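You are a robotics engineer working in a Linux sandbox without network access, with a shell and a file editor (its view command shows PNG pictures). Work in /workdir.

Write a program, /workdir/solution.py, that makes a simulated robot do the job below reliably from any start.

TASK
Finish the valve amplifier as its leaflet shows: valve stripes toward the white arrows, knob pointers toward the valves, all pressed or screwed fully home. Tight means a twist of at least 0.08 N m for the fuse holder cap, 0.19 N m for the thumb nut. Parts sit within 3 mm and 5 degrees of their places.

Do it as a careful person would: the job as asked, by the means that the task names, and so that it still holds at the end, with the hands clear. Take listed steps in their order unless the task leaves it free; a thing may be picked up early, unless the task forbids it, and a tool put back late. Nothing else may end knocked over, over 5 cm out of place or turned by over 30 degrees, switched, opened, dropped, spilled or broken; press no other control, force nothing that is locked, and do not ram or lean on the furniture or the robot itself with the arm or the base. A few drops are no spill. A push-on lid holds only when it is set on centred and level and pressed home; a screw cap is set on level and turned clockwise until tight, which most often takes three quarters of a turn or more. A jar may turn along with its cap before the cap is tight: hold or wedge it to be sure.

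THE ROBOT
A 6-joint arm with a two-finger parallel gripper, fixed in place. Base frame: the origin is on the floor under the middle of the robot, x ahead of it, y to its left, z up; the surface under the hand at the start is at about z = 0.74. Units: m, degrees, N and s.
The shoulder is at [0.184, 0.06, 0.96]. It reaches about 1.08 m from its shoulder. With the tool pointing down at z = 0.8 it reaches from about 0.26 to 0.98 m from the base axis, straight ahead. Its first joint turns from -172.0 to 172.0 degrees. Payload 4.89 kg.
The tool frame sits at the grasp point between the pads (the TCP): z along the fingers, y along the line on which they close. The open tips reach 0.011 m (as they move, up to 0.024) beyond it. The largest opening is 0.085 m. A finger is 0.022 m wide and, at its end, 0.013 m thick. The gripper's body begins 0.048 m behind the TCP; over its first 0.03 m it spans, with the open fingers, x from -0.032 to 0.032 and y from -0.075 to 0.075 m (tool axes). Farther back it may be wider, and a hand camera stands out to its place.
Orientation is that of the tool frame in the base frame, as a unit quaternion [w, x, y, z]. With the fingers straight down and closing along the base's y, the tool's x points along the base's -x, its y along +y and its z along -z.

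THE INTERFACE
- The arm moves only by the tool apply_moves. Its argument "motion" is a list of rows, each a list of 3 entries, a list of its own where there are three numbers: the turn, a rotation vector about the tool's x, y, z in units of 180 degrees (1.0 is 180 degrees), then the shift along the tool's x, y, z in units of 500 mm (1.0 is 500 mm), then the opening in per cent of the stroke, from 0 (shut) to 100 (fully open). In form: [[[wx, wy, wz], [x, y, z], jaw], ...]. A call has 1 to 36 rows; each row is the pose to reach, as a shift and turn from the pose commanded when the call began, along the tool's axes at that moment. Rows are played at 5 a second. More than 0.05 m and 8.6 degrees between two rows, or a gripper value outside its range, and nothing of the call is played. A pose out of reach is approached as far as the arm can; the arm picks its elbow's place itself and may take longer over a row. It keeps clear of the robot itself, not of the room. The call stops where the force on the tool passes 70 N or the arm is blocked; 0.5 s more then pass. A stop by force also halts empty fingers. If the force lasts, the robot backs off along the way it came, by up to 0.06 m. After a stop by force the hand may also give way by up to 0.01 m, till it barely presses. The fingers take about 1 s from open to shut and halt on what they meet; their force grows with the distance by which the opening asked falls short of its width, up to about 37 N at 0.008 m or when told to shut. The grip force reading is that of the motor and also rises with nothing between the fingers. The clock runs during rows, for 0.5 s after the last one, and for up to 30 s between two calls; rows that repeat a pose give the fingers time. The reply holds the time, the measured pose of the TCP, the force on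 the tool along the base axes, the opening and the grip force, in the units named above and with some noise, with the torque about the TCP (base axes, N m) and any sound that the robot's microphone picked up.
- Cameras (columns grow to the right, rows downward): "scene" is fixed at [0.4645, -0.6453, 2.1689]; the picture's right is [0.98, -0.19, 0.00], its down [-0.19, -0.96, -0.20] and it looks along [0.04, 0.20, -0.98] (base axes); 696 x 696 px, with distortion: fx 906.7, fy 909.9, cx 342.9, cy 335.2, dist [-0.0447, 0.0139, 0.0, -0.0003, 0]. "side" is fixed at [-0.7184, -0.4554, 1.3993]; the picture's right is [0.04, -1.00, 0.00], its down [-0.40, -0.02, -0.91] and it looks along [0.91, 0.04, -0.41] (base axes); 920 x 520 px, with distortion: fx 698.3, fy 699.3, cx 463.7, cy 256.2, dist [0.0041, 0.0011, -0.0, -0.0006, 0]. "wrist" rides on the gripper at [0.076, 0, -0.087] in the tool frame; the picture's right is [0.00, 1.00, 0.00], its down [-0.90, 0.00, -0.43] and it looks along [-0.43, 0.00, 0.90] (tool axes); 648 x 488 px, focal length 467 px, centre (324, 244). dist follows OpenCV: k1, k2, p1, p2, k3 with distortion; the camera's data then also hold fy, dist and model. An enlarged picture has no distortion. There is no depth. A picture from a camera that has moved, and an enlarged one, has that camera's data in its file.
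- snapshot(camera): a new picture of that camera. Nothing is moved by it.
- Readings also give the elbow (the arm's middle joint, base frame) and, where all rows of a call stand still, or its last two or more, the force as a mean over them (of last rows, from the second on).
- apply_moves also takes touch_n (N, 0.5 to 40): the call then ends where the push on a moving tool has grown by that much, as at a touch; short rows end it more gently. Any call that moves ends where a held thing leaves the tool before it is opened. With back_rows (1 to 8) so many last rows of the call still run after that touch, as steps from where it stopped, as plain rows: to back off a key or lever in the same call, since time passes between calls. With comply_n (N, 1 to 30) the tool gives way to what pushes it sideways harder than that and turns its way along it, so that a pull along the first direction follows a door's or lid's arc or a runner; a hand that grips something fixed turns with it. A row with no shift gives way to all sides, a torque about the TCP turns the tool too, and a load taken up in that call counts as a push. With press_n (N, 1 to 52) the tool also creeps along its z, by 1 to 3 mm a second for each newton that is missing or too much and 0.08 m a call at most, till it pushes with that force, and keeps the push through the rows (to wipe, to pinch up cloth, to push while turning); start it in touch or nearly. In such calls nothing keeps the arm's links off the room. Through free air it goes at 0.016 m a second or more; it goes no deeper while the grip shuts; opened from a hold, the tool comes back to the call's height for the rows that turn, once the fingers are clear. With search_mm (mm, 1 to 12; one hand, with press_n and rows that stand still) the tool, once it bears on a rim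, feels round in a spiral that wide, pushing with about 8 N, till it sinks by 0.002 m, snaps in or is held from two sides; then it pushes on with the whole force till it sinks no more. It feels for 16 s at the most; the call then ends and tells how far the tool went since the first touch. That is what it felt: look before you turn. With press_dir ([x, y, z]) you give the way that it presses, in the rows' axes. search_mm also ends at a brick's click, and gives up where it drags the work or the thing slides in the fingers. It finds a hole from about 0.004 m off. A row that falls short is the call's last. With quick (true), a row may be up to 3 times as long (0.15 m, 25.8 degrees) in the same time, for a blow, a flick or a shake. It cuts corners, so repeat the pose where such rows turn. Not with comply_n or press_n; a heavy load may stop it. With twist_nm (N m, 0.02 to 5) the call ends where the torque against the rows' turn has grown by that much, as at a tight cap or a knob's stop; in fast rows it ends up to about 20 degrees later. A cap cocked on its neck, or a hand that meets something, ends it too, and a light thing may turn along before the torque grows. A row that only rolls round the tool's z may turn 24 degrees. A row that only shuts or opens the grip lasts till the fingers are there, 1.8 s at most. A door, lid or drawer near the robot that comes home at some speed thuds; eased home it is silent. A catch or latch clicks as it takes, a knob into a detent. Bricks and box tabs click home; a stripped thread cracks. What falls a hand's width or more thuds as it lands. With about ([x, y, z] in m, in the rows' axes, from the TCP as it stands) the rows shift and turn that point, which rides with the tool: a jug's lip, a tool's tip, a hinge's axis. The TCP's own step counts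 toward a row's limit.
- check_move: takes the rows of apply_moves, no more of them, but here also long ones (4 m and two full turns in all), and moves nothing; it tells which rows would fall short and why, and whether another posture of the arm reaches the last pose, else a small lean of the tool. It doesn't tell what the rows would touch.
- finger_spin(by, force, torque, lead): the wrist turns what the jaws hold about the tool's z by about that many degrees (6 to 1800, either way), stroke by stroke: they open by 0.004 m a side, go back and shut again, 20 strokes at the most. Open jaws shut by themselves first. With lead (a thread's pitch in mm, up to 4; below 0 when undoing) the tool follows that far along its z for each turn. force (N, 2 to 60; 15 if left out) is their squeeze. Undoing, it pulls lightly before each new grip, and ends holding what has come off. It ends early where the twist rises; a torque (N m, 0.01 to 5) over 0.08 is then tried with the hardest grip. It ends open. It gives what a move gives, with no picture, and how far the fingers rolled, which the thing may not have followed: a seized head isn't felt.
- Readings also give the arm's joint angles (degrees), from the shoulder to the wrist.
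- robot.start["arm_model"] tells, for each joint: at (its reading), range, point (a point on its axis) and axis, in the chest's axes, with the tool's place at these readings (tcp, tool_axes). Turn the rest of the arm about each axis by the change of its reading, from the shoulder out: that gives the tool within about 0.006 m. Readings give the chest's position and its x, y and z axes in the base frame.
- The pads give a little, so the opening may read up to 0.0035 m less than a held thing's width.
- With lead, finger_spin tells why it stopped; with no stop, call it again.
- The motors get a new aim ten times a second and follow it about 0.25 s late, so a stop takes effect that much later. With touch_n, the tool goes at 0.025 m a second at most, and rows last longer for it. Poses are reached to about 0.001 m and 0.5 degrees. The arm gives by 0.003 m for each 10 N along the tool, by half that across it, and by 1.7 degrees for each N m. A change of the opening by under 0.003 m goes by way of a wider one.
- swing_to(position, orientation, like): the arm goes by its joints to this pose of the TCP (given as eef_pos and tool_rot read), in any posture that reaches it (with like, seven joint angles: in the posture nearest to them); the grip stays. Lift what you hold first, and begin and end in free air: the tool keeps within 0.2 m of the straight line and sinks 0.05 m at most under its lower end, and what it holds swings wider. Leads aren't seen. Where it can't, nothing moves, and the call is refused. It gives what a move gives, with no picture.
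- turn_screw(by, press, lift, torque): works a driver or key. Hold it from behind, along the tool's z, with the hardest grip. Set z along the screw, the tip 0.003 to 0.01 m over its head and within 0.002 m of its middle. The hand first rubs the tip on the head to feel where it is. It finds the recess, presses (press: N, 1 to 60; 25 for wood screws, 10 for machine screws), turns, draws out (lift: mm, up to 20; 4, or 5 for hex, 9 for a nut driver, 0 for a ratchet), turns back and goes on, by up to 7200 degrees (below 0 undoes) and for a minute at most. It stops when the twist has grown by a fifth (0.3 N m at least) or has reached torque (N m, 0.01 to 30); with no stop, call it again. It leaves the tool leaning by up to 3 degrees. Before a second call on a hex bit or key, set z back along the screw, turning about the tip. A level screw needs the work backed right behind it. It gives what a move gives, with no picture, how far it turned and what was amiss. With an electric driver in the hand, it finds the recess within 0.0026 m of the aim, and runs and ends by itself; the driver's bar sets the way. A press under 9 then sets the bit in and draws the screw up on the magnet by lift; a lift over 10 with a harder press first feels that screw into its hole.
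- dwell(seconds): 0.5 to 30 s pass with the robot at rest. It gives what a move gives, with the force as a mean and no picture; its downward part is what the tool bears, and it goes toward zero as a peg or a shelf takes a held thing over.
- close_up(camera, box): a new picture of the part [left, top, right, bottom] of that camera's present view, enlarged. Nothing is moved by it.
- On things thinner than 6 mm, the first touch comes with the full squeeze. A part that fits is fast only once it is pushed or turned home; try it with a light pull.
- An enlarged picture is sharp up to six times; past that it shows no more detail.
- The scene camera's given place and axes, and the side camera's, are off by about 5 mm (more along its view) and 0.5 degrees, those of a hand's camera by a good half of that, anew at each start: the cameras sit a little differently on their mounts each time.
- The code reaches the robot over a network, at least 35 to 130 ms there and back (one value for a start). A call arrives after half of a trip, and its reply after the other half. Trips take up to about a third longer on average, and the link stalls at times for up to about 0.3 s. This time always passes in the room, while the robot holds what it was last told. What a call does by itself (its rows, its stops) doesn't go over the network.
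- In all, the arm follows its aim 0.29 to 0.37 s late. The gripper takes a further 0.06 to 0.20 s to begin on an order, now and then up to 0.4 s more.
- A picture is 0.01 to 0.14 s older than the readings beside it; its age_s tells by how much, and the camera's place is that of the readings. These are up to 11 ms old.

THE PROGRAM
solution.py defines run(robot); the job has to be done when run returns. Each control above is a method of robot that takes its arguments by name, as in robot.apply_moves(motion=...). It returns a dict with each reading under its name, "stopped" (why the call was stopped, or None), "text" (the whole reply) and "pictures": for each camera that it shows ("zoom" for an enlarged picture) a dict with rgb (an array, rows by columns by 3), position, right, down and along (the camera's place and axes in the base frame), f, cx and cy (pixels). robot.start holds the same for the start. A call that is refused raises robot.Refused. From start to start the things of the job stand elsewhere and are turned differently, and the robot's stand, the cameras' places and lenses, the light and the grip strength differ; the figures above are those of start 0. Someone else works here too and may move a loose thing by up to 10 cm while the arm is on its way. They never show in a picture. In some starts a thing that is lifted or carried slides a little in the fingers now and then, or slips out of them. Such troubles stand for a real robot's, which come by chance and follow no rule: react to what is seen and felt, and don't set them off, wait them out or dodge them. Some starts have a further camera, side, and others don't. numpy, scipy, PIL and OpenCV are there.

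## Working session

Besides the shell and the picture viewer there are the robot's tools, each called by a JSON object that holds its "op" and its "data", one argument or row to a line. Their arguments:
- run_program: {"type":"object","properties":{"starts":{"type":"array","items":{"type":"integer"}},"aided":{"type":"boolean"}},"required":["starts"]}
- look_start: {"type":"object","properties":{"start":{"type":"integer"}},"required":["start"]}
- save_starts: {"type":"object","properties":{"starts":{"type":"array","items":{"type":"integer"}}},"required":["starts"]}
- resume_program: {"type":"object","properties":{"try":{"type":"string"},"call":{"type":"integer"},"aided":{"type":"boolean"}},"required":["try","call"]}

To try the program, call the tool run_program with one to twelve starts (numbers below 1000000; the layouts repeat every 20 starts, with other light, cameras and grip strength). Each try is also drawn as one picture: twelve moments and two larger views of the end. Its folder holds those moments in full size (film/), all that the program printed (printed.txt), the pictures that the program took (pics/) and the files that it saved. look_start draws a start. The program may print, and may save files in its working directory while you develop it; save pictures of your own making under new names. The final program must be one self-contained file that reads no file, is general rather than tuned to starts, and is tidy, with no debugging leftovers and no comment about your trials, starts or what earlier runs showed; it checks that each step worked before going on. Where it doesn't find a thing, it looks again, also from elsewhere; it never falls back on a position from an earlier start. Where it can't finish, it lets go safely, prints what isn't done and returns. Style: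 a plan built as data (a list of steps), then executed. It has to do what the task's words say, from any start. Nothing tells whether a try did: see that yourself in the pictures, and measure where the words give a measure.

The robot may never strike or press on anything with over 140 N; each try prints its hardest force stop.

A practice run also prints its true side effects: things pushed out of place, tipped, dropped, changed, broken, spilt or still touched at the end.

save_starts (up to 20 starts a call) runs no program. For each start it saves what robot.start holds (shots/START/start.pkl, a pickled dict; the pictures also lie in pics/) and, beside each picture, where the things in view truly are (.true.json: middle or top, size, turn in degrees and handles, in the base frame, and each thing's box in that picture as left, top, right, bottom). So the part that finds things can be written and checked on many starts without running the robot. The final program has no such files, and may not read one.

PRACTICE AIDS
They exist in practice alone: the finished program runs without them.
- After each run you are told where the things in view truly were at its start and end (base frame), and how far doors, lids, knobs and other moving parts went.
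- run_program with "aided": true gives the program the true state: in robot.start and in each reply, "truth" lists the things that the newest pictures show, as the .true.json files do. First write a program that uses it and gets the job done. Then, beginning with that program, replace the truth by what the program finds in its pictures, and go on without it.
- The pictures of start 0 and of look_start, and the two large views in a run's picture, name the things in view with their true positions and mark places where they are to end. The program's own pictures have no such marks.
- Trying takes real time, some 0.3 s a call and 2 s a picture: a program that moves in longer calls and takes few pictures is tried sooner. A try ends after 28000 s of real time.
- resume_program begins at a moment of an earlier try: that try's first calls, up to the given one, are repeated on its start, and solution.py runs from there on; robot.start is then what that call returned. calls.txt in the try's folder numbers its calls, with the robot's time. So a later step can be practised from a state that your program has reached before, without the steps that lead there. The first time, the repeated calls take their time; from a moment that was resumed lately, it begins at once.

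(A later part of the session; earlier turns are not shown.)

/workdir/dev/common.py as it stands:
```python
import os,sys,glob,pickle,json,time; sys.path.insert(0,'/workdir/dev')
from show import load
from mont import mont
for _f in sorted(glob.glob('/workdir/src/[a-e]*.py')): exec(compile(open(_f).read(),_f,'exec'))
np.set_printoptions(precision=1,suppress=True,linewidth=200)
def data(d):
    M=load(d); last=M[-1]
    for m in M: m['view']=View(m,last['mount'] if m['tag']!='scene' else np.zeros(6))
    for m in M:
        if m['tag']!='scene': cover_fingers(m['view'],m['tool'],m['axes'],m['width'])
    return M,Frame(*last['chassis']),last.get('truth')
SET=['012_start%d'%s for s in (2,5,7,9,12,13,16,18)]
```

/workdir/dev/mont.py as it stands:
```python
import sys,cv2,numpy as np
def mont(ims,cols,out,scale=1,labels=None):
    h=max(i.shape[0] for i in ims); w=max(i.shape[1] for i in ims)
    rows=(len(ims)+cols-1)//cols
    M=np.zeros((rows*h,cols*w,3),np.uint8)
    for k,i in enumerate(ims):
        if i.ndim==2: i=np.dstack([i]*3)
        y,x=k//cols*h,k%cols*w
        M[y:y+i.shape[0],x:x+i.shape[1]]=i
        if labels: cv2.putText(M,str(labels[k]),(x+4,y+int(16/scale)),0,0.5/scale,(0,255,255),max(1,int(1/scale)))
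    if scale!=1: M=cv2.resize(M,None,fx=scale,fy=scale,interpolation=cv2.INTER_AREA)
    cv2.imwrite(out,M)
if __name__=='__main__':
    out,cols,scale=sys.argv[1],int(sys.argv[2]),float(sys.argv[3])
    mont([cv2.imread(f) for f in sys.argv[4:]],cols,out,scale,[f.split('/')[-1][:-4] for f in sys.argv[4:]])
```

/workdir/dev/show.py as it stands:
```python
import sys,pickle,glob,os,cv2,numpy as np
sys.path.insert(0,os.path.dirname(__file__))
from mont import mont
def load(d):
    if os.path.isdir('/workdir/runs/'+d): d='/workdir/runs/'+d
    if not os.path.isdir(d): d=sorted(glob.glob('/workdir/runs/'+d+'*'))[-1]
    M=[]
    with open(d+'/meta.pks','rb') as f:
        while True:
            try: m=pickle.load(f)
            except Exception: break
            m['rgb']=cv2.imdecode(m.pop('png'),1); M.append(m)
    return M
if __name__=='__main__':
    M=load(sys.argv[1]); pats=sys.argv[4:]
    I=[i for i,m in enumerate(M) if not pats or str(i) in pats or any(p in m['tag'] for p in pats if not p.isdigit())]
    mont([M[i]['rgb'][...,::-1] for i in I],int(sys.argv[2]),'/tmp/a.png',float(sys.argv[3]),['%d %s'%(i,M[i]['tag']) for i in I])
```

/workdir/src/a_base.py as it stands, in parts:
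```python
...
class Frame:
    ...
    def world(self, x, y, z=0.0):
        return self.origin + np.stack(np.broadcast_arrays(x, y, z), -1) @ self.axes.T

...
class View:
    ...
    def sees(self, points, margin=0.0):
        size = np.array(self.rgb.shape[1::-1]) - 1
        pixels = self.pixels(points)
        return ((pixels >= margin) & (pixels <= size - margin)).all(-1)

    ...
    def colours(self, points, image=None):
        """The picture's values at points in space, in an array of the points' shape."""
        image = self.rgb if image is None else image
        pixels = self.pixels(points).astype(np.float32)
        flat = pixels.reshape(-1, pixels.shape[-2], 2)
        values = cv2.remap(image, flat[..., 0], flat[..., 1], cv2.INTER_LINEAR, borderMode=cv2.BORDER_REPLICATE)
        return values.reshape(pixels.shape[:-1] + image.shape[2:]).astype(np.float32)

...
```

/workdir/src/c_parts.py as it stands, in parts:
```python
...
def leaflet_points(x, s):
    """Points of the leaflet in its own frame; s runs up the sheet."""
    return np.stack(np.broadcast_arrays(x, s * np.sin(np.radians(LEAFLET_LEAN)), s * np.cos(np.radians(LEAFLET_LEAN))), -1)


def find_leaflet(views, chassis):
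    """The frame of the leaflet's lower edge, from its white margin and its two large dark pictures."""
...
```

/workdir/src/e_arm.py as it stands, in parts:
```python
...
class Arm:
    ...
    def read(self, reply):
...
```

```bash
cd /workdir && ls runs | tail -30; ls runs/016_start0; cat runs/016_start0/printed.txt | head -30; grep -n "\*\|==\|!!" runs/016_start0/log.txt | cut -c1-200 | head -170
```

```text
011_start0
011_start1
011_start2
011_start4
012_start12
012_start13
012_start16
012_start18
012_start2
012_start5
012_start7
012_start9
013_start12
013_start3
013_start5
013_start7
014_start3
014_start9
015_start0
015_start1
015_start10
015_start2
015_start4
015_start6
015_start8
015_start9
016_start0
016_start1
016_start10
016_start4
calls.txt
film
film.png
log.txt
meta.pks
pics
printed.txt
solution.py
push_on rectifier valve the rectifier valve does not sit straight in the fingers
push_on rectifier valve the rectifier valve does not sit straight in the fingers
push_on black knob the black knob is not where it was seen
lay_on valve guard the chassis was not found again
lay_on valve guard the chassis was not found again
slip lay_on valve guard 1223.6
30:  * leaflet 2.23 [ -6. 202.   0.] 2.00
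31:  * rack 0.70
36:  * short valve [5.1 5.5] 0.28 15.50
37:  * tall valve [5.6 5.5] 0.63 -25.36
38:  * short valve [5.6 5.9] 0.64 -20.75
39:  * rectifier valve [5.2 5.5] 0.30 30.34
40:  * tall valve [6.1 6.1] 0.61 10.84
41:  * guard 0.84
42:  * red knob [(0.81, array([362., -40.])), (0.8, array([ 156., -166.]))]
43:  * black knob [(0.84, array([ 256., -143.])), (0.78, array([375.,  41.]))]
44:  * lamp jewel [(0.87, array([ 200., -128.]))]
45:  * fuse holder cap [(0.88, array([308.,  44.]))]
46:  * thumb nut [(0.95, array([242.,  80.])), (0.94, array([350., 108.]))]
47:  * shield can [(1.1, array([282., 175.])), (1.07, array([214., 135.]))]
48:== push_on short valve
51:  * inspect short valve 0.56 [-1.4  2.2  0. ] | truth [ 0.1 -0.2] top -0.3 yaw -118.0 tilt 0
52:  * mark 0.80 151.84 152.07
53:  * way 3.42 -31.48
56:  * inspect short valve 0.61 [ 0.8 -0.4  0. ] | truth [-0.7  0.2] top -0.3 yaw -118.0 tilt 0
57:  * mark 0.22 151.19 151.84
66:  * hold short valve 0.45 [ -0.6  -0.  -52. ] [-0. -0.  0.] | truth [0.2 0.2] top -0.3 yaw -118.0 tilt 0
67:  * mark 0.60 -128.08 -120.75
71:  * panel 0.66 [-0.2  0.1  0. ]
74:  * hold short valve 0.53 [ -0.6  -0.  -52. ] [ 0.   0.  -0.3] | truth [0.4 0.4] top 0.7 yaw -139.0 tilt 0
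75:  * mark 0.45 -123.32 -128.08
76:  * OFFSET [-0.5  3.   0. ]
77:  * room [2.4] -56.68
81:  * lowered short valve 11.83 
83:  * searched [3.5 0.1 4.1] 
85:  * pushed short valve [-0.1 -0.5 -1. ] heard: snap 
90:  * gap short valve 0.58 [ 0.2 -0.1 -1.6] 0.01 -121.24 | truth [-0.4  0.5] top 0.8 yaw -143.0 tilt 0
91:== push_on tall valve
94:  * inspect tall valve 0.59 [-0.7  1.8  0. ] | truth [-0.3  0.6] top -0.3 yaw -158.0 tilt 0
95:  * mark 0.64 111.53 111.21
96:  * way 24.00 -11.79
99:  * inspect tall valve 0.62 [-0.   0.3  0. ] | truth [-0.3  0.4] top -0.3 yaw -158.0 tilt 0
100:  * mark 0.87 111.78 111.53
105:  * hold tall valve 0.42 [ -0.1   0.  -70.7] [-0. -0.  0.] | truth [-0.2  0.4] top -0.3 yaw -158.0 tilt 0
106:  * mark 0.97 178.09 -179.73
110:  * panel 0.68 [-0.1 -0.1  0. ]
113:  * hold tall valve 0.54 [ -0.1  -0.  -70.7] [ 0.4 -0.  -0. ] | truth [-0.3  0.4] top 0.0 yaw -135.0 tilt 0
114:  * mark 0.60 -171.70 178.09
115:  * OFFSET [-2.8 -1.   0. ]
116:  * room [34.5] -8.30
121:  * lowered tall valve 11.30 
123:  * searched [-0.1  0.2  4.2] 
125:  * pushed tall valve [-0.4  0.  -0.4] heard: snap 
130:  * gap tall valve 0.61 [0.7 0.3 4. ] 0.67 2.59 | truth [-0.  -1.8] top -3.8 yaw -145.0 tilt 2
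138:  * gap tall valve 0.56 [0.6 0.3 5.3] 0.70 2.65 | truth [ 1.1 -1.8] top -5.1 yaw -145.0 tilt 3
146:  * gap tall valve 0.57 [0.8 0.4 4.6] 0.68 2.92 | truth [ 0.9 -1.8] top -4.4 yaw -144.0 tilt 3
153:== push_on rectifier valve
156:  * inspect rectifier valve 0.53 [-1.2  2.2  0. ] | truth [-0.1  0.2] top -0.3 yaw -103.0 tilt 0
157:  * mark 0.36 166.87 166.91
158:  * way 8.50 -21.45
161:  * inspect rectifier valve 0.52 [ 0.5 -0.3  0. ] | truth [-0.6  0.6] top -0.3 yaw -103.0 tilt 0
162:  * mark 0.00 55.00 166.87
171:  * hold rectifier valve 0.32 [ -0.3  -0.  -66.2] [ 0.6 -0.   0. ] | truth [0.1 1.1] top -0.3 yaw -104.0 tilt 0
172:!! TROUBLE the rectifier valve does not sit straight in the fingers
177:  * lowered rectifier valve 0.10 
180:== push_on rectifier valve
183:  * inspect rectifier valve 0.53 [1.8 0.5 0. ] | truth [0.6 0.1] top -0.3 yaw -104.0 tilt 0
184:  * mark 0.40 166.44 166.73
185:  * way 8.50 -21.87
188:  * inspect rectifier valve 0.52 [ 0.7 -0.3  0. ] | truth [-0.1  0.4] top -0.3 yaw -104.0 tilt 0
189:  * mark 0.00 60.36 166.44
200:  * hold rectifier valve 0.39 [ -0.5  -0.  -65.8] [ 0.3  0.  -0. ] | truth [0.7 0.6] top 0.7 yaw -104.0 tilt 2
201:  * mark 0.02 117.20 -114.84
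205:  * panel 0.67 [0.1 0.2 0. ]
208:  * hold rectifier valve 0.27 [ -0.2   0.  -65.8] [ 0.  -0.   2.9] | truth [-0.1 -0.6] top -1.1 yaw -149.0 tilt 1
209:!! TROUBLE the rectifier valve does not sit straight in the fingers
215:  * lowered rectifier valve -1.90 
218:== push_on rectifier valve
221:  * inspect rectifier valve 0.52 [ 1.2 -0.2  0. ] | truth [0.7 0.5] top -0.3 yaw -105.0 tilt 0
222:  * mark 0.39 164.89 166.61
223:  * way 8.50 -23.43
226:  * inspect rectifier valve 0.52 [ 0.8 -0.1  0. ] | truth [-0.1  0.6] top -0.3 yaw -105.0 tilt 0
227:  * mark 0.01 64.61 164.89
233:  * hold rectifier valve 0.40 [ -0.2   0.  -67. ] [ 0.1 -0.  -0. ] | truth [-0.   0.7] top 0.7 yaw -105.0 tilt 1
234:  * mark 0.25 -119.75 -114.76
238:  * panel 0.67 [-0.  -0.3  0. ]
241:  * hold rectifier valve 0.39 [ -0.1  -0.  -67. ] [-0.   0.  -0.1] | truth [ 1.4 -0.1] top 0.8 yaw -142.0 tilt 1
242:  * mark 0.13 -119.18 -119.75
243:  * room [6.9] -60.25
250:  * lowered rectifier valve 5.51 
252:  * pushed rectifier valve [-0.2 -0.7 -0.7] heard: snap 
257:  * gap rectifier valve 0.46 [ 1.  -0.5 -0.5] 0.02 -12.56 | truth [-0.4  0.2] top 0.7 yaw -142.0 tilt 1
258:== push_on shield can
261:  * inspect shield can 0.42 [ 0.5 -0.3  0. ] | truth [ 0.7 -0.1] top -0.3 yaw -139.0 tilt 0
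262:  * way 9.47 0.00
265:  * inspect shield can 0.46 [ 0.7 -0.   0. ] | truth [ 0. -0.] top -0.3 yaw -139.0 tilt 0
273:  * hold shield can 0.40 [ -0.1  -0.  -72.9] [-0.5  0.  -0. ] | truth [ 0.1 -0.6] top -0.3 yaw -138.0 tilt 0
277:  * panel 0.68 [-0.2  0.1  0. ]
280:  * hold shield can 0.50 [ -0.6   0.  -72.9] [ 0.  -0.  -0.4] | truth [ 0.2 -0.1] top -0.4 yaw -48.0 tilt 0
281:  * OFFSET [ 1.5 -2.6  0. ]
282:  * room [9.] 90.00
293:  * lowered shield can 9.41 
295:  * searched [ 3.1 -1.  -0.7] heard: snap 
300:  * gap shield can 0.56 [-0.4  0.6  0.8] 0.00 None | truth [ 0.2 -0.2] top -1.1 yaw -46.0 tilt 0
301:== push_on red knob
304:  * inspect red knob 0.58 [ 1.7 -0.8  0. ] | truth [-0.5 -0.2] top -0.3 yaw -71.0 tilt 0
305:  * mark 1.13 18.89 None
306:  * way 6.07 60.57
309:  * inspect red knob 0.62 [-0.1  0.4  0. ] | truth [-0.5 -0.6] top -0.3 yaw -71.0 tilt 0
310:  * mark 0.97 18.43 18.89
315:  * hold red knob 0.62 [ -0.3  -0.  -33.2] [-0.2  0.   0. ] | truth [-0.3  0.2] top -0.3 yaw -72.0 tilt 0
316:  * mark 0.90 14.21 14.41
320:  * panel 0.67 [-0.3 -0.2  0. ]
323:  * hold red knob 0.63 [ -0.4   0.  -33.2] [0.8 0.  0.1] | truth [0.1 0.6] top -0.5 yaw -147.0 tilt 0
324:  * mark 0.44 15.13 14.21
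325:  * OFFSET [2.3 1.9 0. ]
326:  * room [6.2] -15.13
332:  * lowered red knob 11.57 
334:  * searched [ 2.6 -1.7 -0.2] heard: snap 
339:  * gap red knob 0.59 [ 0.5  0.2 -0.3] 0.88 -0.68 | truth [-0.1  0.3] top -0.5 yaw -148.0 tilt 0
340:== push_on black knob
343:  * inspect black knob 0.62 [-0.3 -0.5  0. ] | truth [-0.1  0.3] top -0.3 yaw -138.0 tilt 0
344:  * mark 1.19 312.21 None
345:  * way 6.64 23.89
348:  * inspect black knob 0.04 [ 2.9 -1.5  0. ]
349:!! TROUBLE the black knob is not where it was seen
358:  * red knob [(0.79, array([ 156., -166.]))]
359:  * black knob [(0.86, array([336.,   2.])), (0.84, array([ 255., -143.]))]
360:  * lamp jewel [(0.87, array([ 200., -128.]))]
361:  * fuse holder cap [(0.88, array([308.,  44.]))]
362:  * thumb nut [(0.95, array([242.,  80.])), (0.93, array([350., 108.]))]
363:  * shield can [(0.98, array([214., 135.]))]
364:== push_on black knob
367:  * inspect black knob 0.61 [-1.3 -0.   0. ] | truth [0.7 0.8] top -0.3 yaw -142.0 tilt 0
368:  * mark 1.24 307.98 None
369:  * way 6.64 19.66
372:  * inspect black knob 0.64 [0.6 0.5 0. ] | truth [0.1 0.3] top -0.3 yaw -142.0 tilt 0
373:  * mark 1.08 307.93 307.98
380:  * hold black knob 0.59 [ -0.8   0.  -33.3] [ 0.2  0.  -0. ] | truth [0.1 0.5] top -0.3 yaw -142.0 tilt 0
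381:  * mark 0.66 -15.25 -14.88
385:  * panel 0.67 [0.1 0.  0. ]
388:  * hold black knob 0.60 [ -0.6   0.  -33.3] [0.4 0.  0. ] | truth [-0.3  0.1] top 0.2 yaw -146.0 tilt 0
389:  * mark 0.67 -15.36 -15.25
390:  * room [6.4] 15.36
394:  * lowered black knob -0.39 heard: snap 
399:  * gap black knob 0.60 [ 0.3  0.4 -0.2] 1.04 1.16 | truth [-0.5 -0.3] top -0.6 yaw -146.0 tilt 0
400:== push_on lamp jewel
403:  * inspect lamp jewel 0.54 [ 1.6 -0.3  0. ] | truth [-0.5  0.8] top -0.3 yaw -127.0 tilt 0
404:  * way 10.77 10.00
407:  * inspect lamp jewel 0.56 [0.4 0.7 0. ] | truth [-0.9  0.1] top -0.3 yaw -127.0 tilt 0
414:  * hold lamp jewel 0.69 [ -0.1   0.  -30.1] [ 0.4 -0.  -0. ] | truth [0.1 0.6] top -0.3 yaw -127.0 tilt 0
418:  * panel 0.68 [ 0.2 -0.1  0. ]
421:  * hold lamp jewel 0.67 [  0.3  -0.  -30.1] [-0.  -0.   0.8] | truth [-0.3  0.5] top 0.3 yaw -110.0 tilt 0
422:  * OFFSET [-2.3  1.9  0. ]
423:  * room [0.2] 25.00
430:  * lowered lamp jewel 7.41 
432:  * pushed lamp jewel [1.2 0.8 0.7] 
437:  * gap lamp jewel 0.63 [0.5 0.7 1.9] 0.00 None | truth [ 0.1 -0.8] top -1.1 yaw -109.0 tilt 0
445:  * gap lamp jewel 0.64 [0.2 0.3 0.6] 0.00 None | truth [-0.7 -0.4] top -0.9 yaw -109.0 tilt 0
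446:== push_on fuse
447:  * way 3.00 0.00
450:  * inspect fuse 0.62 [1.1 1.4 0. ] | truth [-0.7 -0.2] top -0.3 yaw -133.0 tilt 0
460:  * hold fuse 0.56 [ -0.1  -0.  -43.3] [-0. -0.  0.] | truth [-0.2  0.5] top -0.3 yaw -133.0 tilt 0
464:  * panel 0.68 [ 0.6 -0.2  0. ]
467:  * hold fuse 0.55 [ -0.1  -0.  -43.3] [ 0. -0.  1.] | truth [-0.1  0. ] top -1.3 yaw -98.0 tilt 0
468:  * OFFSET [-1.5 -2.6  0. ]
469:  * room [9.] 35.00
475:  * lowered fuse 17.77 
477:  * searched [-1.8 -1.6  1. ] 
482:  * gap fuse 0.51 [ 0.3  0.8 -7.8] 0.00 None | truth [-0.5 -0.8] top 7.5 yaw -97.0 tilt 0
483:== screw_on fuse holder cap
486:  * inspect fuse holder cap 0.55 [0.6 1.  0. ] | truth [ 0.3 -0.5] top -0.3 yaw -100.0 tilt 0
487:  * way 21.51 0.00
490:  * inspect fuse holder cap 0.59 [0.5 0.5 0. ] | truth [-0.3 -1.1] top -0.3 yaw -100.0 tilt 0
500:  * hold fuse holder cap 0.64 [ -0.1  -0.  -36.4] [ 0.6 -0.   0. ] | truth [-0.8  0.3] top 0.7 yaw -100.0 tilt 0
502:  * stroke -132.50 35.00
```

View /workdir/start0/pics/000_scene.png

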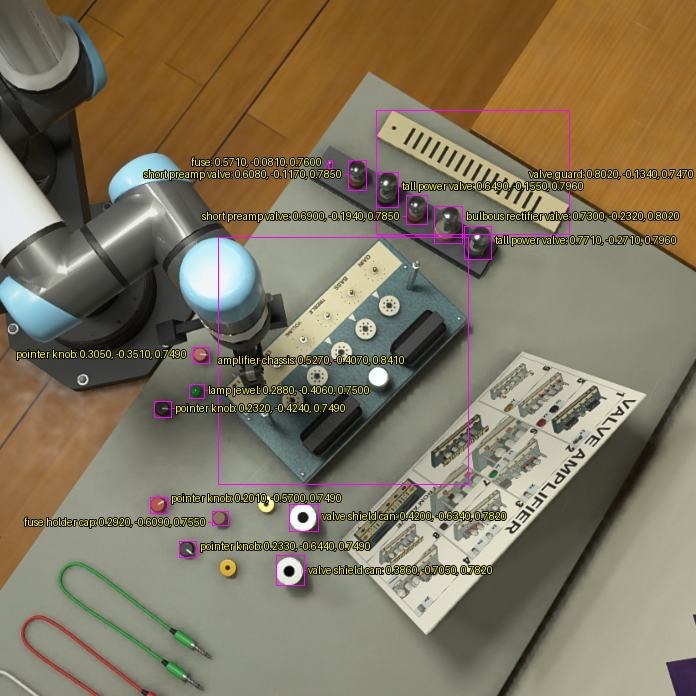

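```bash
cd /workdir && cat > dev/t_leaf3.py <<'EOF'
from common import *
import re
out=[];names=[]
for d in sorted(glob.glob('/workdir/runs/01[2356]_start*')):
    d=os.path.basename(d)
    try: M,ch,truth=data(d)
    except Exception as e: print(d,e); continue
    views=[m['view'] for m in M[:16]]
    # best: the view seeing most of the sheet
    sc,lf=find_leaflet([v for m,v in zip(M[:16],views) if 'see_from' in m['tag']][:5],ch)
    x,s=np.meshgrid(np.arange(-210,210,1.0),np.arange(297,0,-1.0))
    P=lf.world(*np.moveaxis(leaflet_points(x,s),-1,0))
    v=max(views,key=lambda v:v.sees(P).mean())
    print(d,round(sc,2),round(v.sees(P).mean(),2))
    out.append(v.colours(P).astype(np.uint8)[...,::-1]);names.append(d)
mont(out,4,'/tmp/a.png',1.0,names)
EOF
cd dev && timeout 550 python3 t_leaf3.py; ls /workdir/shots/0; cat /workdir/shots/0/pics/*scene*.true.json | head -c 1500
```

```text
pics
start.pkl
{"time_s": 0.0, "things": [{"name": "amplifier chassis", "centre": [0.527, -0.407, 0.841], "size": [0.36, 0.19, 0.203], "yaw": -147.0, "tilt": 0, "foot_top_z": [0.74, 0.943], "box": [218, 237, 468, 484]}, {"name": "fuse", "centre": [0.571, -0.081, 0.76], "size": [0.006, 0.006, 0.032], "yaw": -133.0, "tilt": 0, "foot_top_z": [0.744, 0.776], "box": [328, 160, 332, 168]}, {"name": "valve guard", "centre": [0.802, -0.134, 0.747], "size": [0.336, 0.054, 0.014], "yaw": -41.0, "tilt": 0, "foot_top_z": [0.74, 0.754], "box": [376, 110, 569, 234]}, {"name": "short preamp valve", "centre": [0.608, -0.117, 0.785], "size": [0.03, 0.03, 0.077], "yaw": -118.0, "tilt": 0, "foot_top_z": [0.747, 0.824], "box": [348, 160, 366, 190]}, {"name": "valve shield can", "centre": [0.42, -0.634, 0.782], "size": [0.04, 0.038, 0.084], "yaw": -123.0, "tilt": 0, "foot_top_z": [0.74, 0.824], "box": [289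, 504, 318, 531]}, {"name": "short preamp valve", "centre": [0.69, -0.194, 0.785], "size": [0.03, 0.03, 0.077], "yaw": -153.0, "tilt": 0, "foot_top_z": [0.747, 0.824], "box": [406, 195, 427, 224]}, {"name": "valve shield can", "centre": [0.386, -0.705, 0.782], "size": [0.04, 0.038, 0.084], "yaw": -139.0, "tilt": 0, "foot_top_z": [0.74, 0.824], "box": [276, 555, 304, 585]}, {"name": "tall power valve", "centre": [0.649, -0.155, 0.796], "size": [0.032, 0.032, 0.099], "yaw": -158.0, "tilt": 0, "foot_top_z": [0.747, 0.846], "box": [376, 172, 398, 207]}, {"name": "tall power valve", "centre": [0.771, -0.271, 0.796]Traceback (most recent call last):
  File "/workdir/dev/t_leaf3.py", line 10, in <module>
    sc,lf=find_leaflet([v for m,v in zip(M[:16],views) if 'see_from' in m['tag']][:5],ch)
          ~~~~~~~~~~~~^^^^^^^^^^^^^^^^^^^^^^^^^^^^^^^^^^^^^^^^^^^^^^^^^^^^^^^^^^^^^^^^^^^
  File "/workdir/src/c_parts.py", line 362, in find_leaflet
    _, frame = best(Frame(chassis.world(0, 280), chassis.yaw), 240, 135, 15.0, range(-36, 37, 4))
               ~~~~^^^^^^^^^^^^^^^^^^^^^^^^^^^^^^^^^^^^^^^^^^^^^^^^^^^^^^^^^^^^^^^^^^^^^^^^^^^^^^
  File "/workdir/src/c_parts.py", line 359, in best
    found.append((total.max(), Frame(origins[np.argmax(total)], around.yaw + turn)))
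                  ^^^^^^^^^
AttributeError: 'float' object has no attribute 'max'
```

```bash
cd /workdir/dev && python3 - <<'EOF'
import re
s=open('t_leaf3.py').read()
s=s.replace("[v for m,v in zip(M[:16],views) if 'see_from' in m['tag']][:5]","views[9:14]").replace("01[2356]_start*","01[56]_start*")
open('t_leaf3.py','w').write(s)
EOF
timeout 550 python3 t_leaf3.py
```

```text
015_start0 1.65 0.53
015_start1 1.52 0.45
015_start10 1.73 0.42
015_start2 1.56 0.45
015_start4 2.19 0.55
015_start6 1.87 0.43
015_start8 1.25 0.53
015_start9 1.91 0.51
016_start0 2.24 1.0
016_start1 2.01 0.93
016_start10 2.11 1.0
016_start4 2.48 1.0
```

View /tmp/a.png

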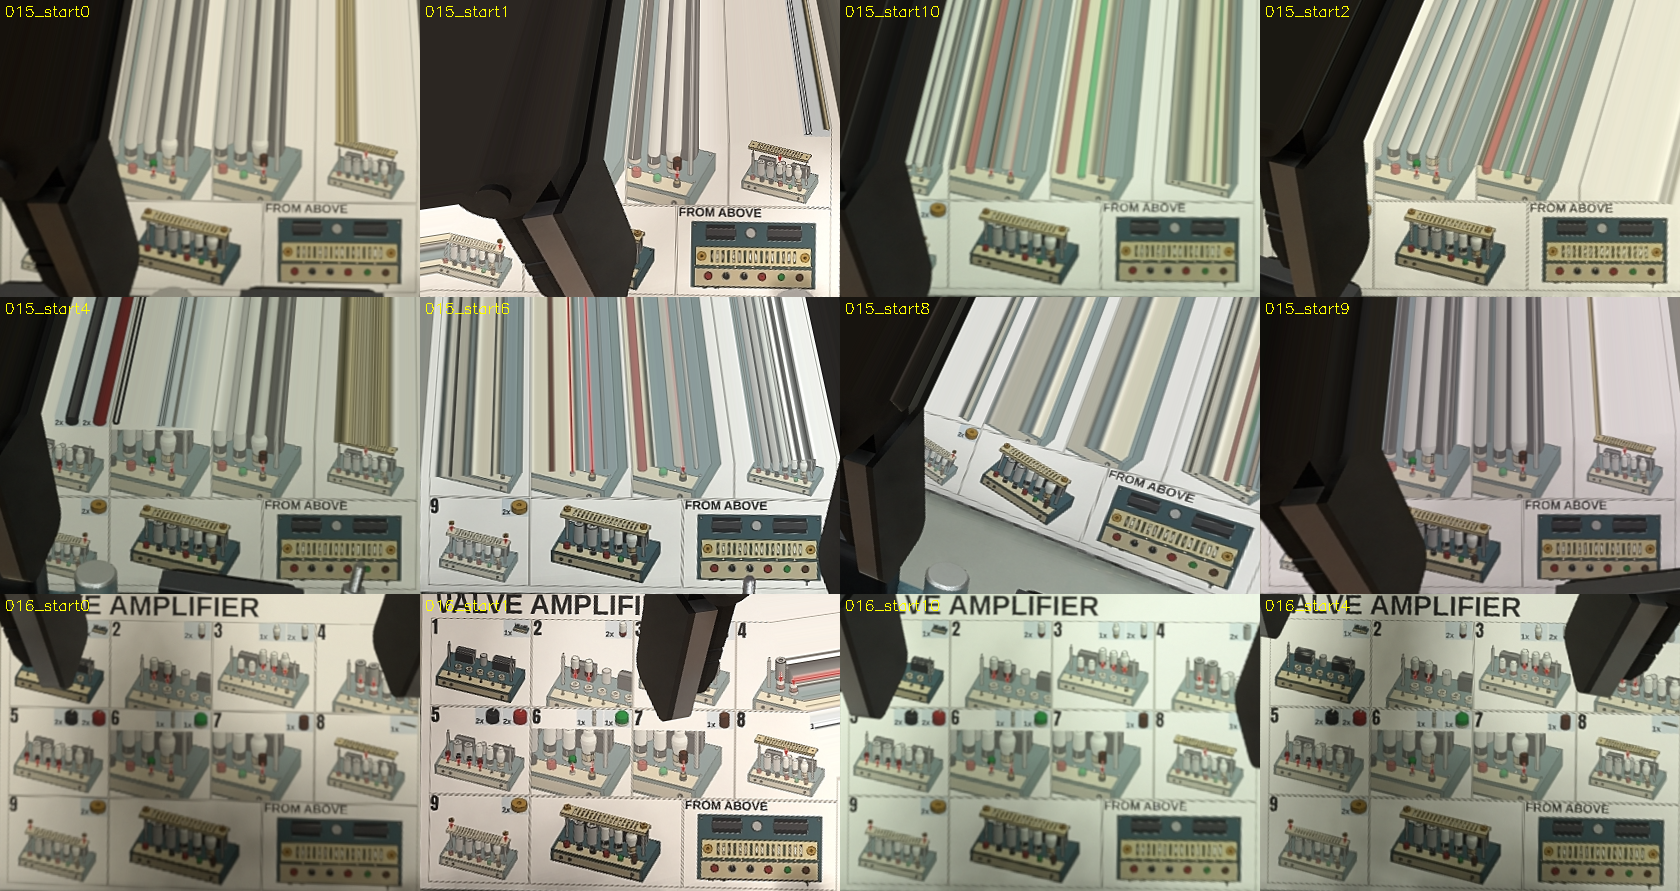

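```bash
cd /workdir && grep -l "left the tool" runs/*/log.txt; for f in $(grep -l "left the tool" runs/*/log.txt); do echo "== $f"; grep -n -B7 -A3 "left the tool" $f | grep -v "^[0-9]*-settle" | cut -c1-260; done; cat dev/slides.py
```

```text
runs/014_start9/log.txt
runs/015_start0/log.txt
runs/016_start0/log.txt
== runs/014_start9/log.txt
350-  # picture 70 look_at<inspect<grasp<take
351-  * inspect thumb nut 0.47 [-0.2  0.8  0. ]
352-feel<grasp<take t 625.7 [206.3 178.6  28.7] h -0.3 F [-0.3  0.  -0.8] Tz 0.01 w 36.4 0.0 
353-set_jaw<grasp<take t 627.5 [206.3 178.6  28.9] h -0.3 F [-0.1  0.   1. ] Tz 0.02 w 26.0 28.9 
354-  # picture 71 look_at<measure_hold<grasp<take
355-  * hold thumb nut 0.58 [ -0.   -0.  -28.9] [0.3 0.1 0. ]
356-move<grasp<take t 629.2 [207.3 178.   49.5] h -0.3 F [ 0.   0.7 -0.9] Tz -0.02 w 26.0 28.7 
357:travel<go<bring t 632.5 [150.   -2.5 247.3] h -0.3 F [0.5 0.5 0.4] Tz 0.04 w 0.2 23.4 ['heard: thud', 'stopped in row 13: the held thing left the tool; the commanded pose is now the measured one']
358-Traceback (most recent call last):
359-  File "solution.py", line 1331, in run
360-    home, heading = f.bring(post, bench.back)
--
363-    bench.go(at_height(home, bench.table + bench.level), heading, ease=False)
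364-    ~~~~~~~~^^^^^^^^^^^^^^^^^^^^^^^^^^^^^^^^^^^^^^^^^^^^^^^^^^^^^^^^^^^^^^^^^
365-  File "solution.py", line 901, in go
366-    self.arm.travel(place, heading, lean, self.table + self.level, ease)
367-    ~~~~~~~~~~~~~~~^^^^^^^^^^^^^^^^^^^^^^^^^^^^^^^^^^^^^^^^^^^^^^^^^^^^^
368-  File "solution.py", line 794, in travel
369-    raise Trouble('the arm was stopped on its way: ' + self.stopped)
370:<run_path>.Trouble: the arm was stopped on its way: stopped in row 13: the held thing left the tool; the commanded pose is now the measured one
371-
== runs/015_start0/log.txt
946-  * guard 0.65
949-feel<set_guard t 1345.4 [-381.6  -72.9   22.8] h 15.4 F [ 0.1  0.3 -0.1] Tz 0.02 w 66.3 0.1 
951-set_jaw<set_guard t 1348.2 [-380.9  -72.    23. ] h 15.2 F [0. 0. 0.] Tz -0.04 w 54.1 35.8 
952-move<set_guard t 1350.3 [-381.8  -73.    52.8] h 15.2 F [ 0.4 -0.3 -1.7] Tz 0.0 w 54.1 36.5 
953:travel<go<set_guard t 1354.2 [-53.1 -10.3 299.2] h 80.1 F [0.4 1.4 1.2] Tz 0.0 w 28.6 0.9 ['stopped in row 17: the held thing left the tool; the commanded pose is now the measured one']
954-!! SLIP set_guard 
955-set_jaw t 1356.0 [-57.2 -10.9 299. ] h 79.3 F [0.1 0.5 0.6] Tz -0.01 w 60.1 0.0 ['heard: thud']
956-move t 1358.6 [-56.8  -9.7 329.4] h 79.3 F [-0.4 -0.3 -0.9] Tz -0.01 w 60.1 0.1 
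== runs/016_start0/log.txt
775-  # picture 100 see<see_from<check_chassis<set_on
776-  * panel 0.31 [ 0.5 -0.5  0. ]
777-  * chassis anew 0.26 [ 0.3 -0.5  0. ] -0.11
778-travel<go<see t 1214.3 [ 34.9   1.9 364.4] h 29.9 F [ 0.3  0.5 -2.1] Tz -0.01 w 54.3 36.9 
779-  # picture 101 see<see_from<check_chassis<set_on
780-  * panel 0.39 [ 0.3 -0.   0. ]
781-  * chassis anew 0.12 [48.6  2.4  0. ] 1.35
782:travel<go<see t 1223.6 [-11.    0.4 363.4] h -9.8 F [0.  0.5 0. ] Tz 0.04 w 13.2 0.8 ['heard: thud', 'stopped in row 8: the held thing left the tool; the commanded pose is now the measured one']
783-!! SLIP lay_on valve guard
784-set_jaw t 1225.4 [-10.2   1.2 363. ] h -9.5 F [-0.2  0.3  0.2] Tz 0.01 w 60.0 0.0 ['heard: thud, thud']
785-move t 1228.2 [-10.2   1.  392.8] h -9.5 F [ 0.2  0.  -0.3] Tz 0.01 w 60.0 0.1 
exec(open('/workdir/dev/rims.py').read())
for run in sys.argv[1:]:
    S=samples([os.path.basename(run)],('measure_hold',)); prev=None; n=0; out=[]
    for s in S:
        m=s['m']; ax=m['axes']*[-1,1,-1]; rel=(s['base']-m['tool'])@ax; y=s['truth']['yaw']-bearing(ax[:,0])
        if 'grasp' in s['tag']: prev=(rel,y,s['kind'],m['clock'])
        elif prev is not None and prev[2] is s['kind']:
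            n+=1; d=rel-prev[0]
            if abs(d).max()>1.3 or s['truth']['tilt']>2 or abs(wrap(y-prev[1]))>3: out.append('%s #%d d=%s yaw %.0f tilt %d t=%.0f'%(s['kind'].name,s['i'],d,wrap(y-prev[1]),s['truth']['tilt'],m['clock']))
            prev=None
    print(os.path.basename(run),n,'; '.join(out))
```

```bash
cd /workdir && cat dev/rims.py | head -60; echo ------; cat dev/t_hold.py; python3 dev/slides.py runs/015_start* runs/016_start* runs/013_start* 2>&1 | cut -c1-500
```

```text
exec(open('/workdir/dev/common.py').read())
KINDS={'short preamp valve':SHORT_VALVE,'tall power valve':TALL_VALVE,'bulbous rectifier valve':RECTIFIER,'valve shield can':CAN,'pointer knob':RED_KNOB,'lamp jewel':JEWEL,'fuse':FUSE,'fuse holder cap':CAP,'thumb nut':NUT}
def samples(runs, tags=('inspect','measure_hold')):
    out=[]
    for r in runs:
        for i,m in enumerate(load(r)):
            if not any(t in m['tag'] for t in tags) or not m['truth']: continue
            v=View(m,m['mount']); cover_fingers(v,m['tool'],m['axes'],m['width'])
            best=None
            for t in m['truth']:
                if t['name'] in KINDS:
                    k=KINDS[t['name']]; base=np.array([*(np.array(t['centre'][:2])*1000-m['bias'][:2]), t['foot_top_z'][1]*1000-k.height])
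                    d=apart(base,m['tool'])-0.01*t['foot_top_z'][1]*1000
                    if apart(base,m['tool'])<10 and (best is None or d<best[0]): best=(d,k,base,t)
            if best: out.append(dict(run=r,i=i,view=v,kind=best[1],base=best[2],truth=best[3],tag=m['tag'],m=m))
    return out
def ringmap(s, R, Z, arc=80, blur=0.15):
    v,base=s['view'],s['base']
    image=np.log(v.smoothed(base,blur)+10); facing=bearing(v.place-base); ang=np.radians(facing+np.linspace(-arc,arc,41))
    r,z=np.meshgrid(R,Z)
    def pts(a): return base+np.stack(np.broadcast_arrays(r[...,None]*np.cos(a),r[...,None]*np.sin(a),z[...,None]),-1).reshape(-1,41,3)
    p=pts(ang); px=v.pixels(p); al=v.pixels(pts(ang+0.01))-px; n=al[...,::-1]*[1,-1]/np.linalg.norm(al,axis=-1,keepdims=True)
    g=0.25/v.grain(base)
    a,b=(cv2.remap(image,*np.moveaxis((px+sd*g*n).astype(np.float32),-1,0),cv2.INTER_LINEAR) for sd in (-1,1))
    c=np.sqrt(((a-b)**2).mean(-1)); w=v.shows(p)
    return (((c/(c+0.2))*w).sum(1)/(w.sum(1)+3)).reshape(r.shape)
------
exec(open('/workdir/dev/rims.py').read())
import collections
res=collections.defaultdict(list)
DO=[(0.0,0.0),(0.02,0.003),(0.04,0.003),(0.03,0.008)]
for run in sys.argv[1:]:
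    prev=None
    for s in samples([os.path.basename(run)],('measure_hold',)):
        m=s['m']; ax=m['axes']*[-1,1,-1]; k=s['kind']; v=s['view']
        if 'grasp' in s['tag']:
            b=s['base'].copy(); b[:2]=m['tool'][:2]
            sc,sh=edge_fit(v,*contour(v,k,b,ax),ax.T[[0,1]],3.0)
            prev=(k,(b+sh-m['tool'])@ax,(s['base']-m['tool'])@ax)
            res[k.name+' grasp'].append(np.r_[10*sc,10*(prev[1]-prev[2])[:2]])
        elif prev and prev[0] is k:
            b=m['tool']+ax@prev[1]; true=(s['base']-m['tool'])@ax-prev[2]; row=[]
            for d in DO:
                sc,sh=edge_fit(v,*contour(v,k,b,ax),ax.T[[0,2]],(4,20),d); row+=list((sh@ax)[[0,2]])
            if abs(true).max()>1.3 or abs(np.array(row[2:])).max()>1.5: print(run[-8:],s['i'],k.name,true,np.array(row),round(sc,2))
            else: res[k.name].append(np.r_[10*sc,10*np.array(row)])
            prev=None
for k,v in sorted(res.items()): print(k,len(v),np.mean(v,0),np.std(v,0),'min',np.min(v,0)[0].round(1))
015_start0 14 shield can #55 d=[ -0.6   0.6 -13.7] yaw 1 tilt 0 t=379; red knob #61 d=[ 1.4 -0.3 -1.6] yaw -2 tilt 0 t=434
015_start1 13 
015_start10 13 tall valve #31 d=[1.  0.3 3.9] yaw -1 tilt 2 t=182
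015_start2 14 shield can #55 d=[-1.4 -0.2 -0.5] yaw 1 tilt 0 t=360; fuse holder cap #101 d=[1.7 0.1 1.8] yaw -0 tilt 7 t=647
015_start4 13 
015_start6 14 fuse holder cap #99 d=[-1.5 -0.   1.9] yaw -1 tilt 10 t=654
015_start8 13 
015_start9 14 tall valve #31 d=[0.2 0.5 3. ] yaw 0 tilt 1 t=186
016_start0 10 tall valve #26 d=[0.4 0.  0.3] yaw 9 tilt 0 t=160; lamp jewel #71 d=[-0.2 -0.2  1.4] yaw 2 tilt 0 t=600
016_start1 9 
016_start10 10 rectifier valve #35 d=[ 1.2  0.6 -2.6] yaw -3 tilt 1 t=215; lamp jewel #66 d=[0.4 0.2 0.6] yaw -4 tilt 0 t=529; fuse #71 d=[ 0.4 -0.1  0.1] yaw 24 tilt 0 t=574; fuse holder cap #77 d=[-0.4  0.2  1.9] yaw 1 tilt 0 t=622
016_start4 9 
013_start12 13 
013_start3 13 red knob #62 d=[-0.   0.1 -0.8] yaw -1 tilt 3 t=418; red knob #74 d=[-0.4  0.  -1.5] yaw -2 tilt 0 t=497; lamp jewel #80 d=[ 0.4 -0.4  0.2] yaw 8 tilt 0 t=532
013_start5 10 
013_start7 8 
```

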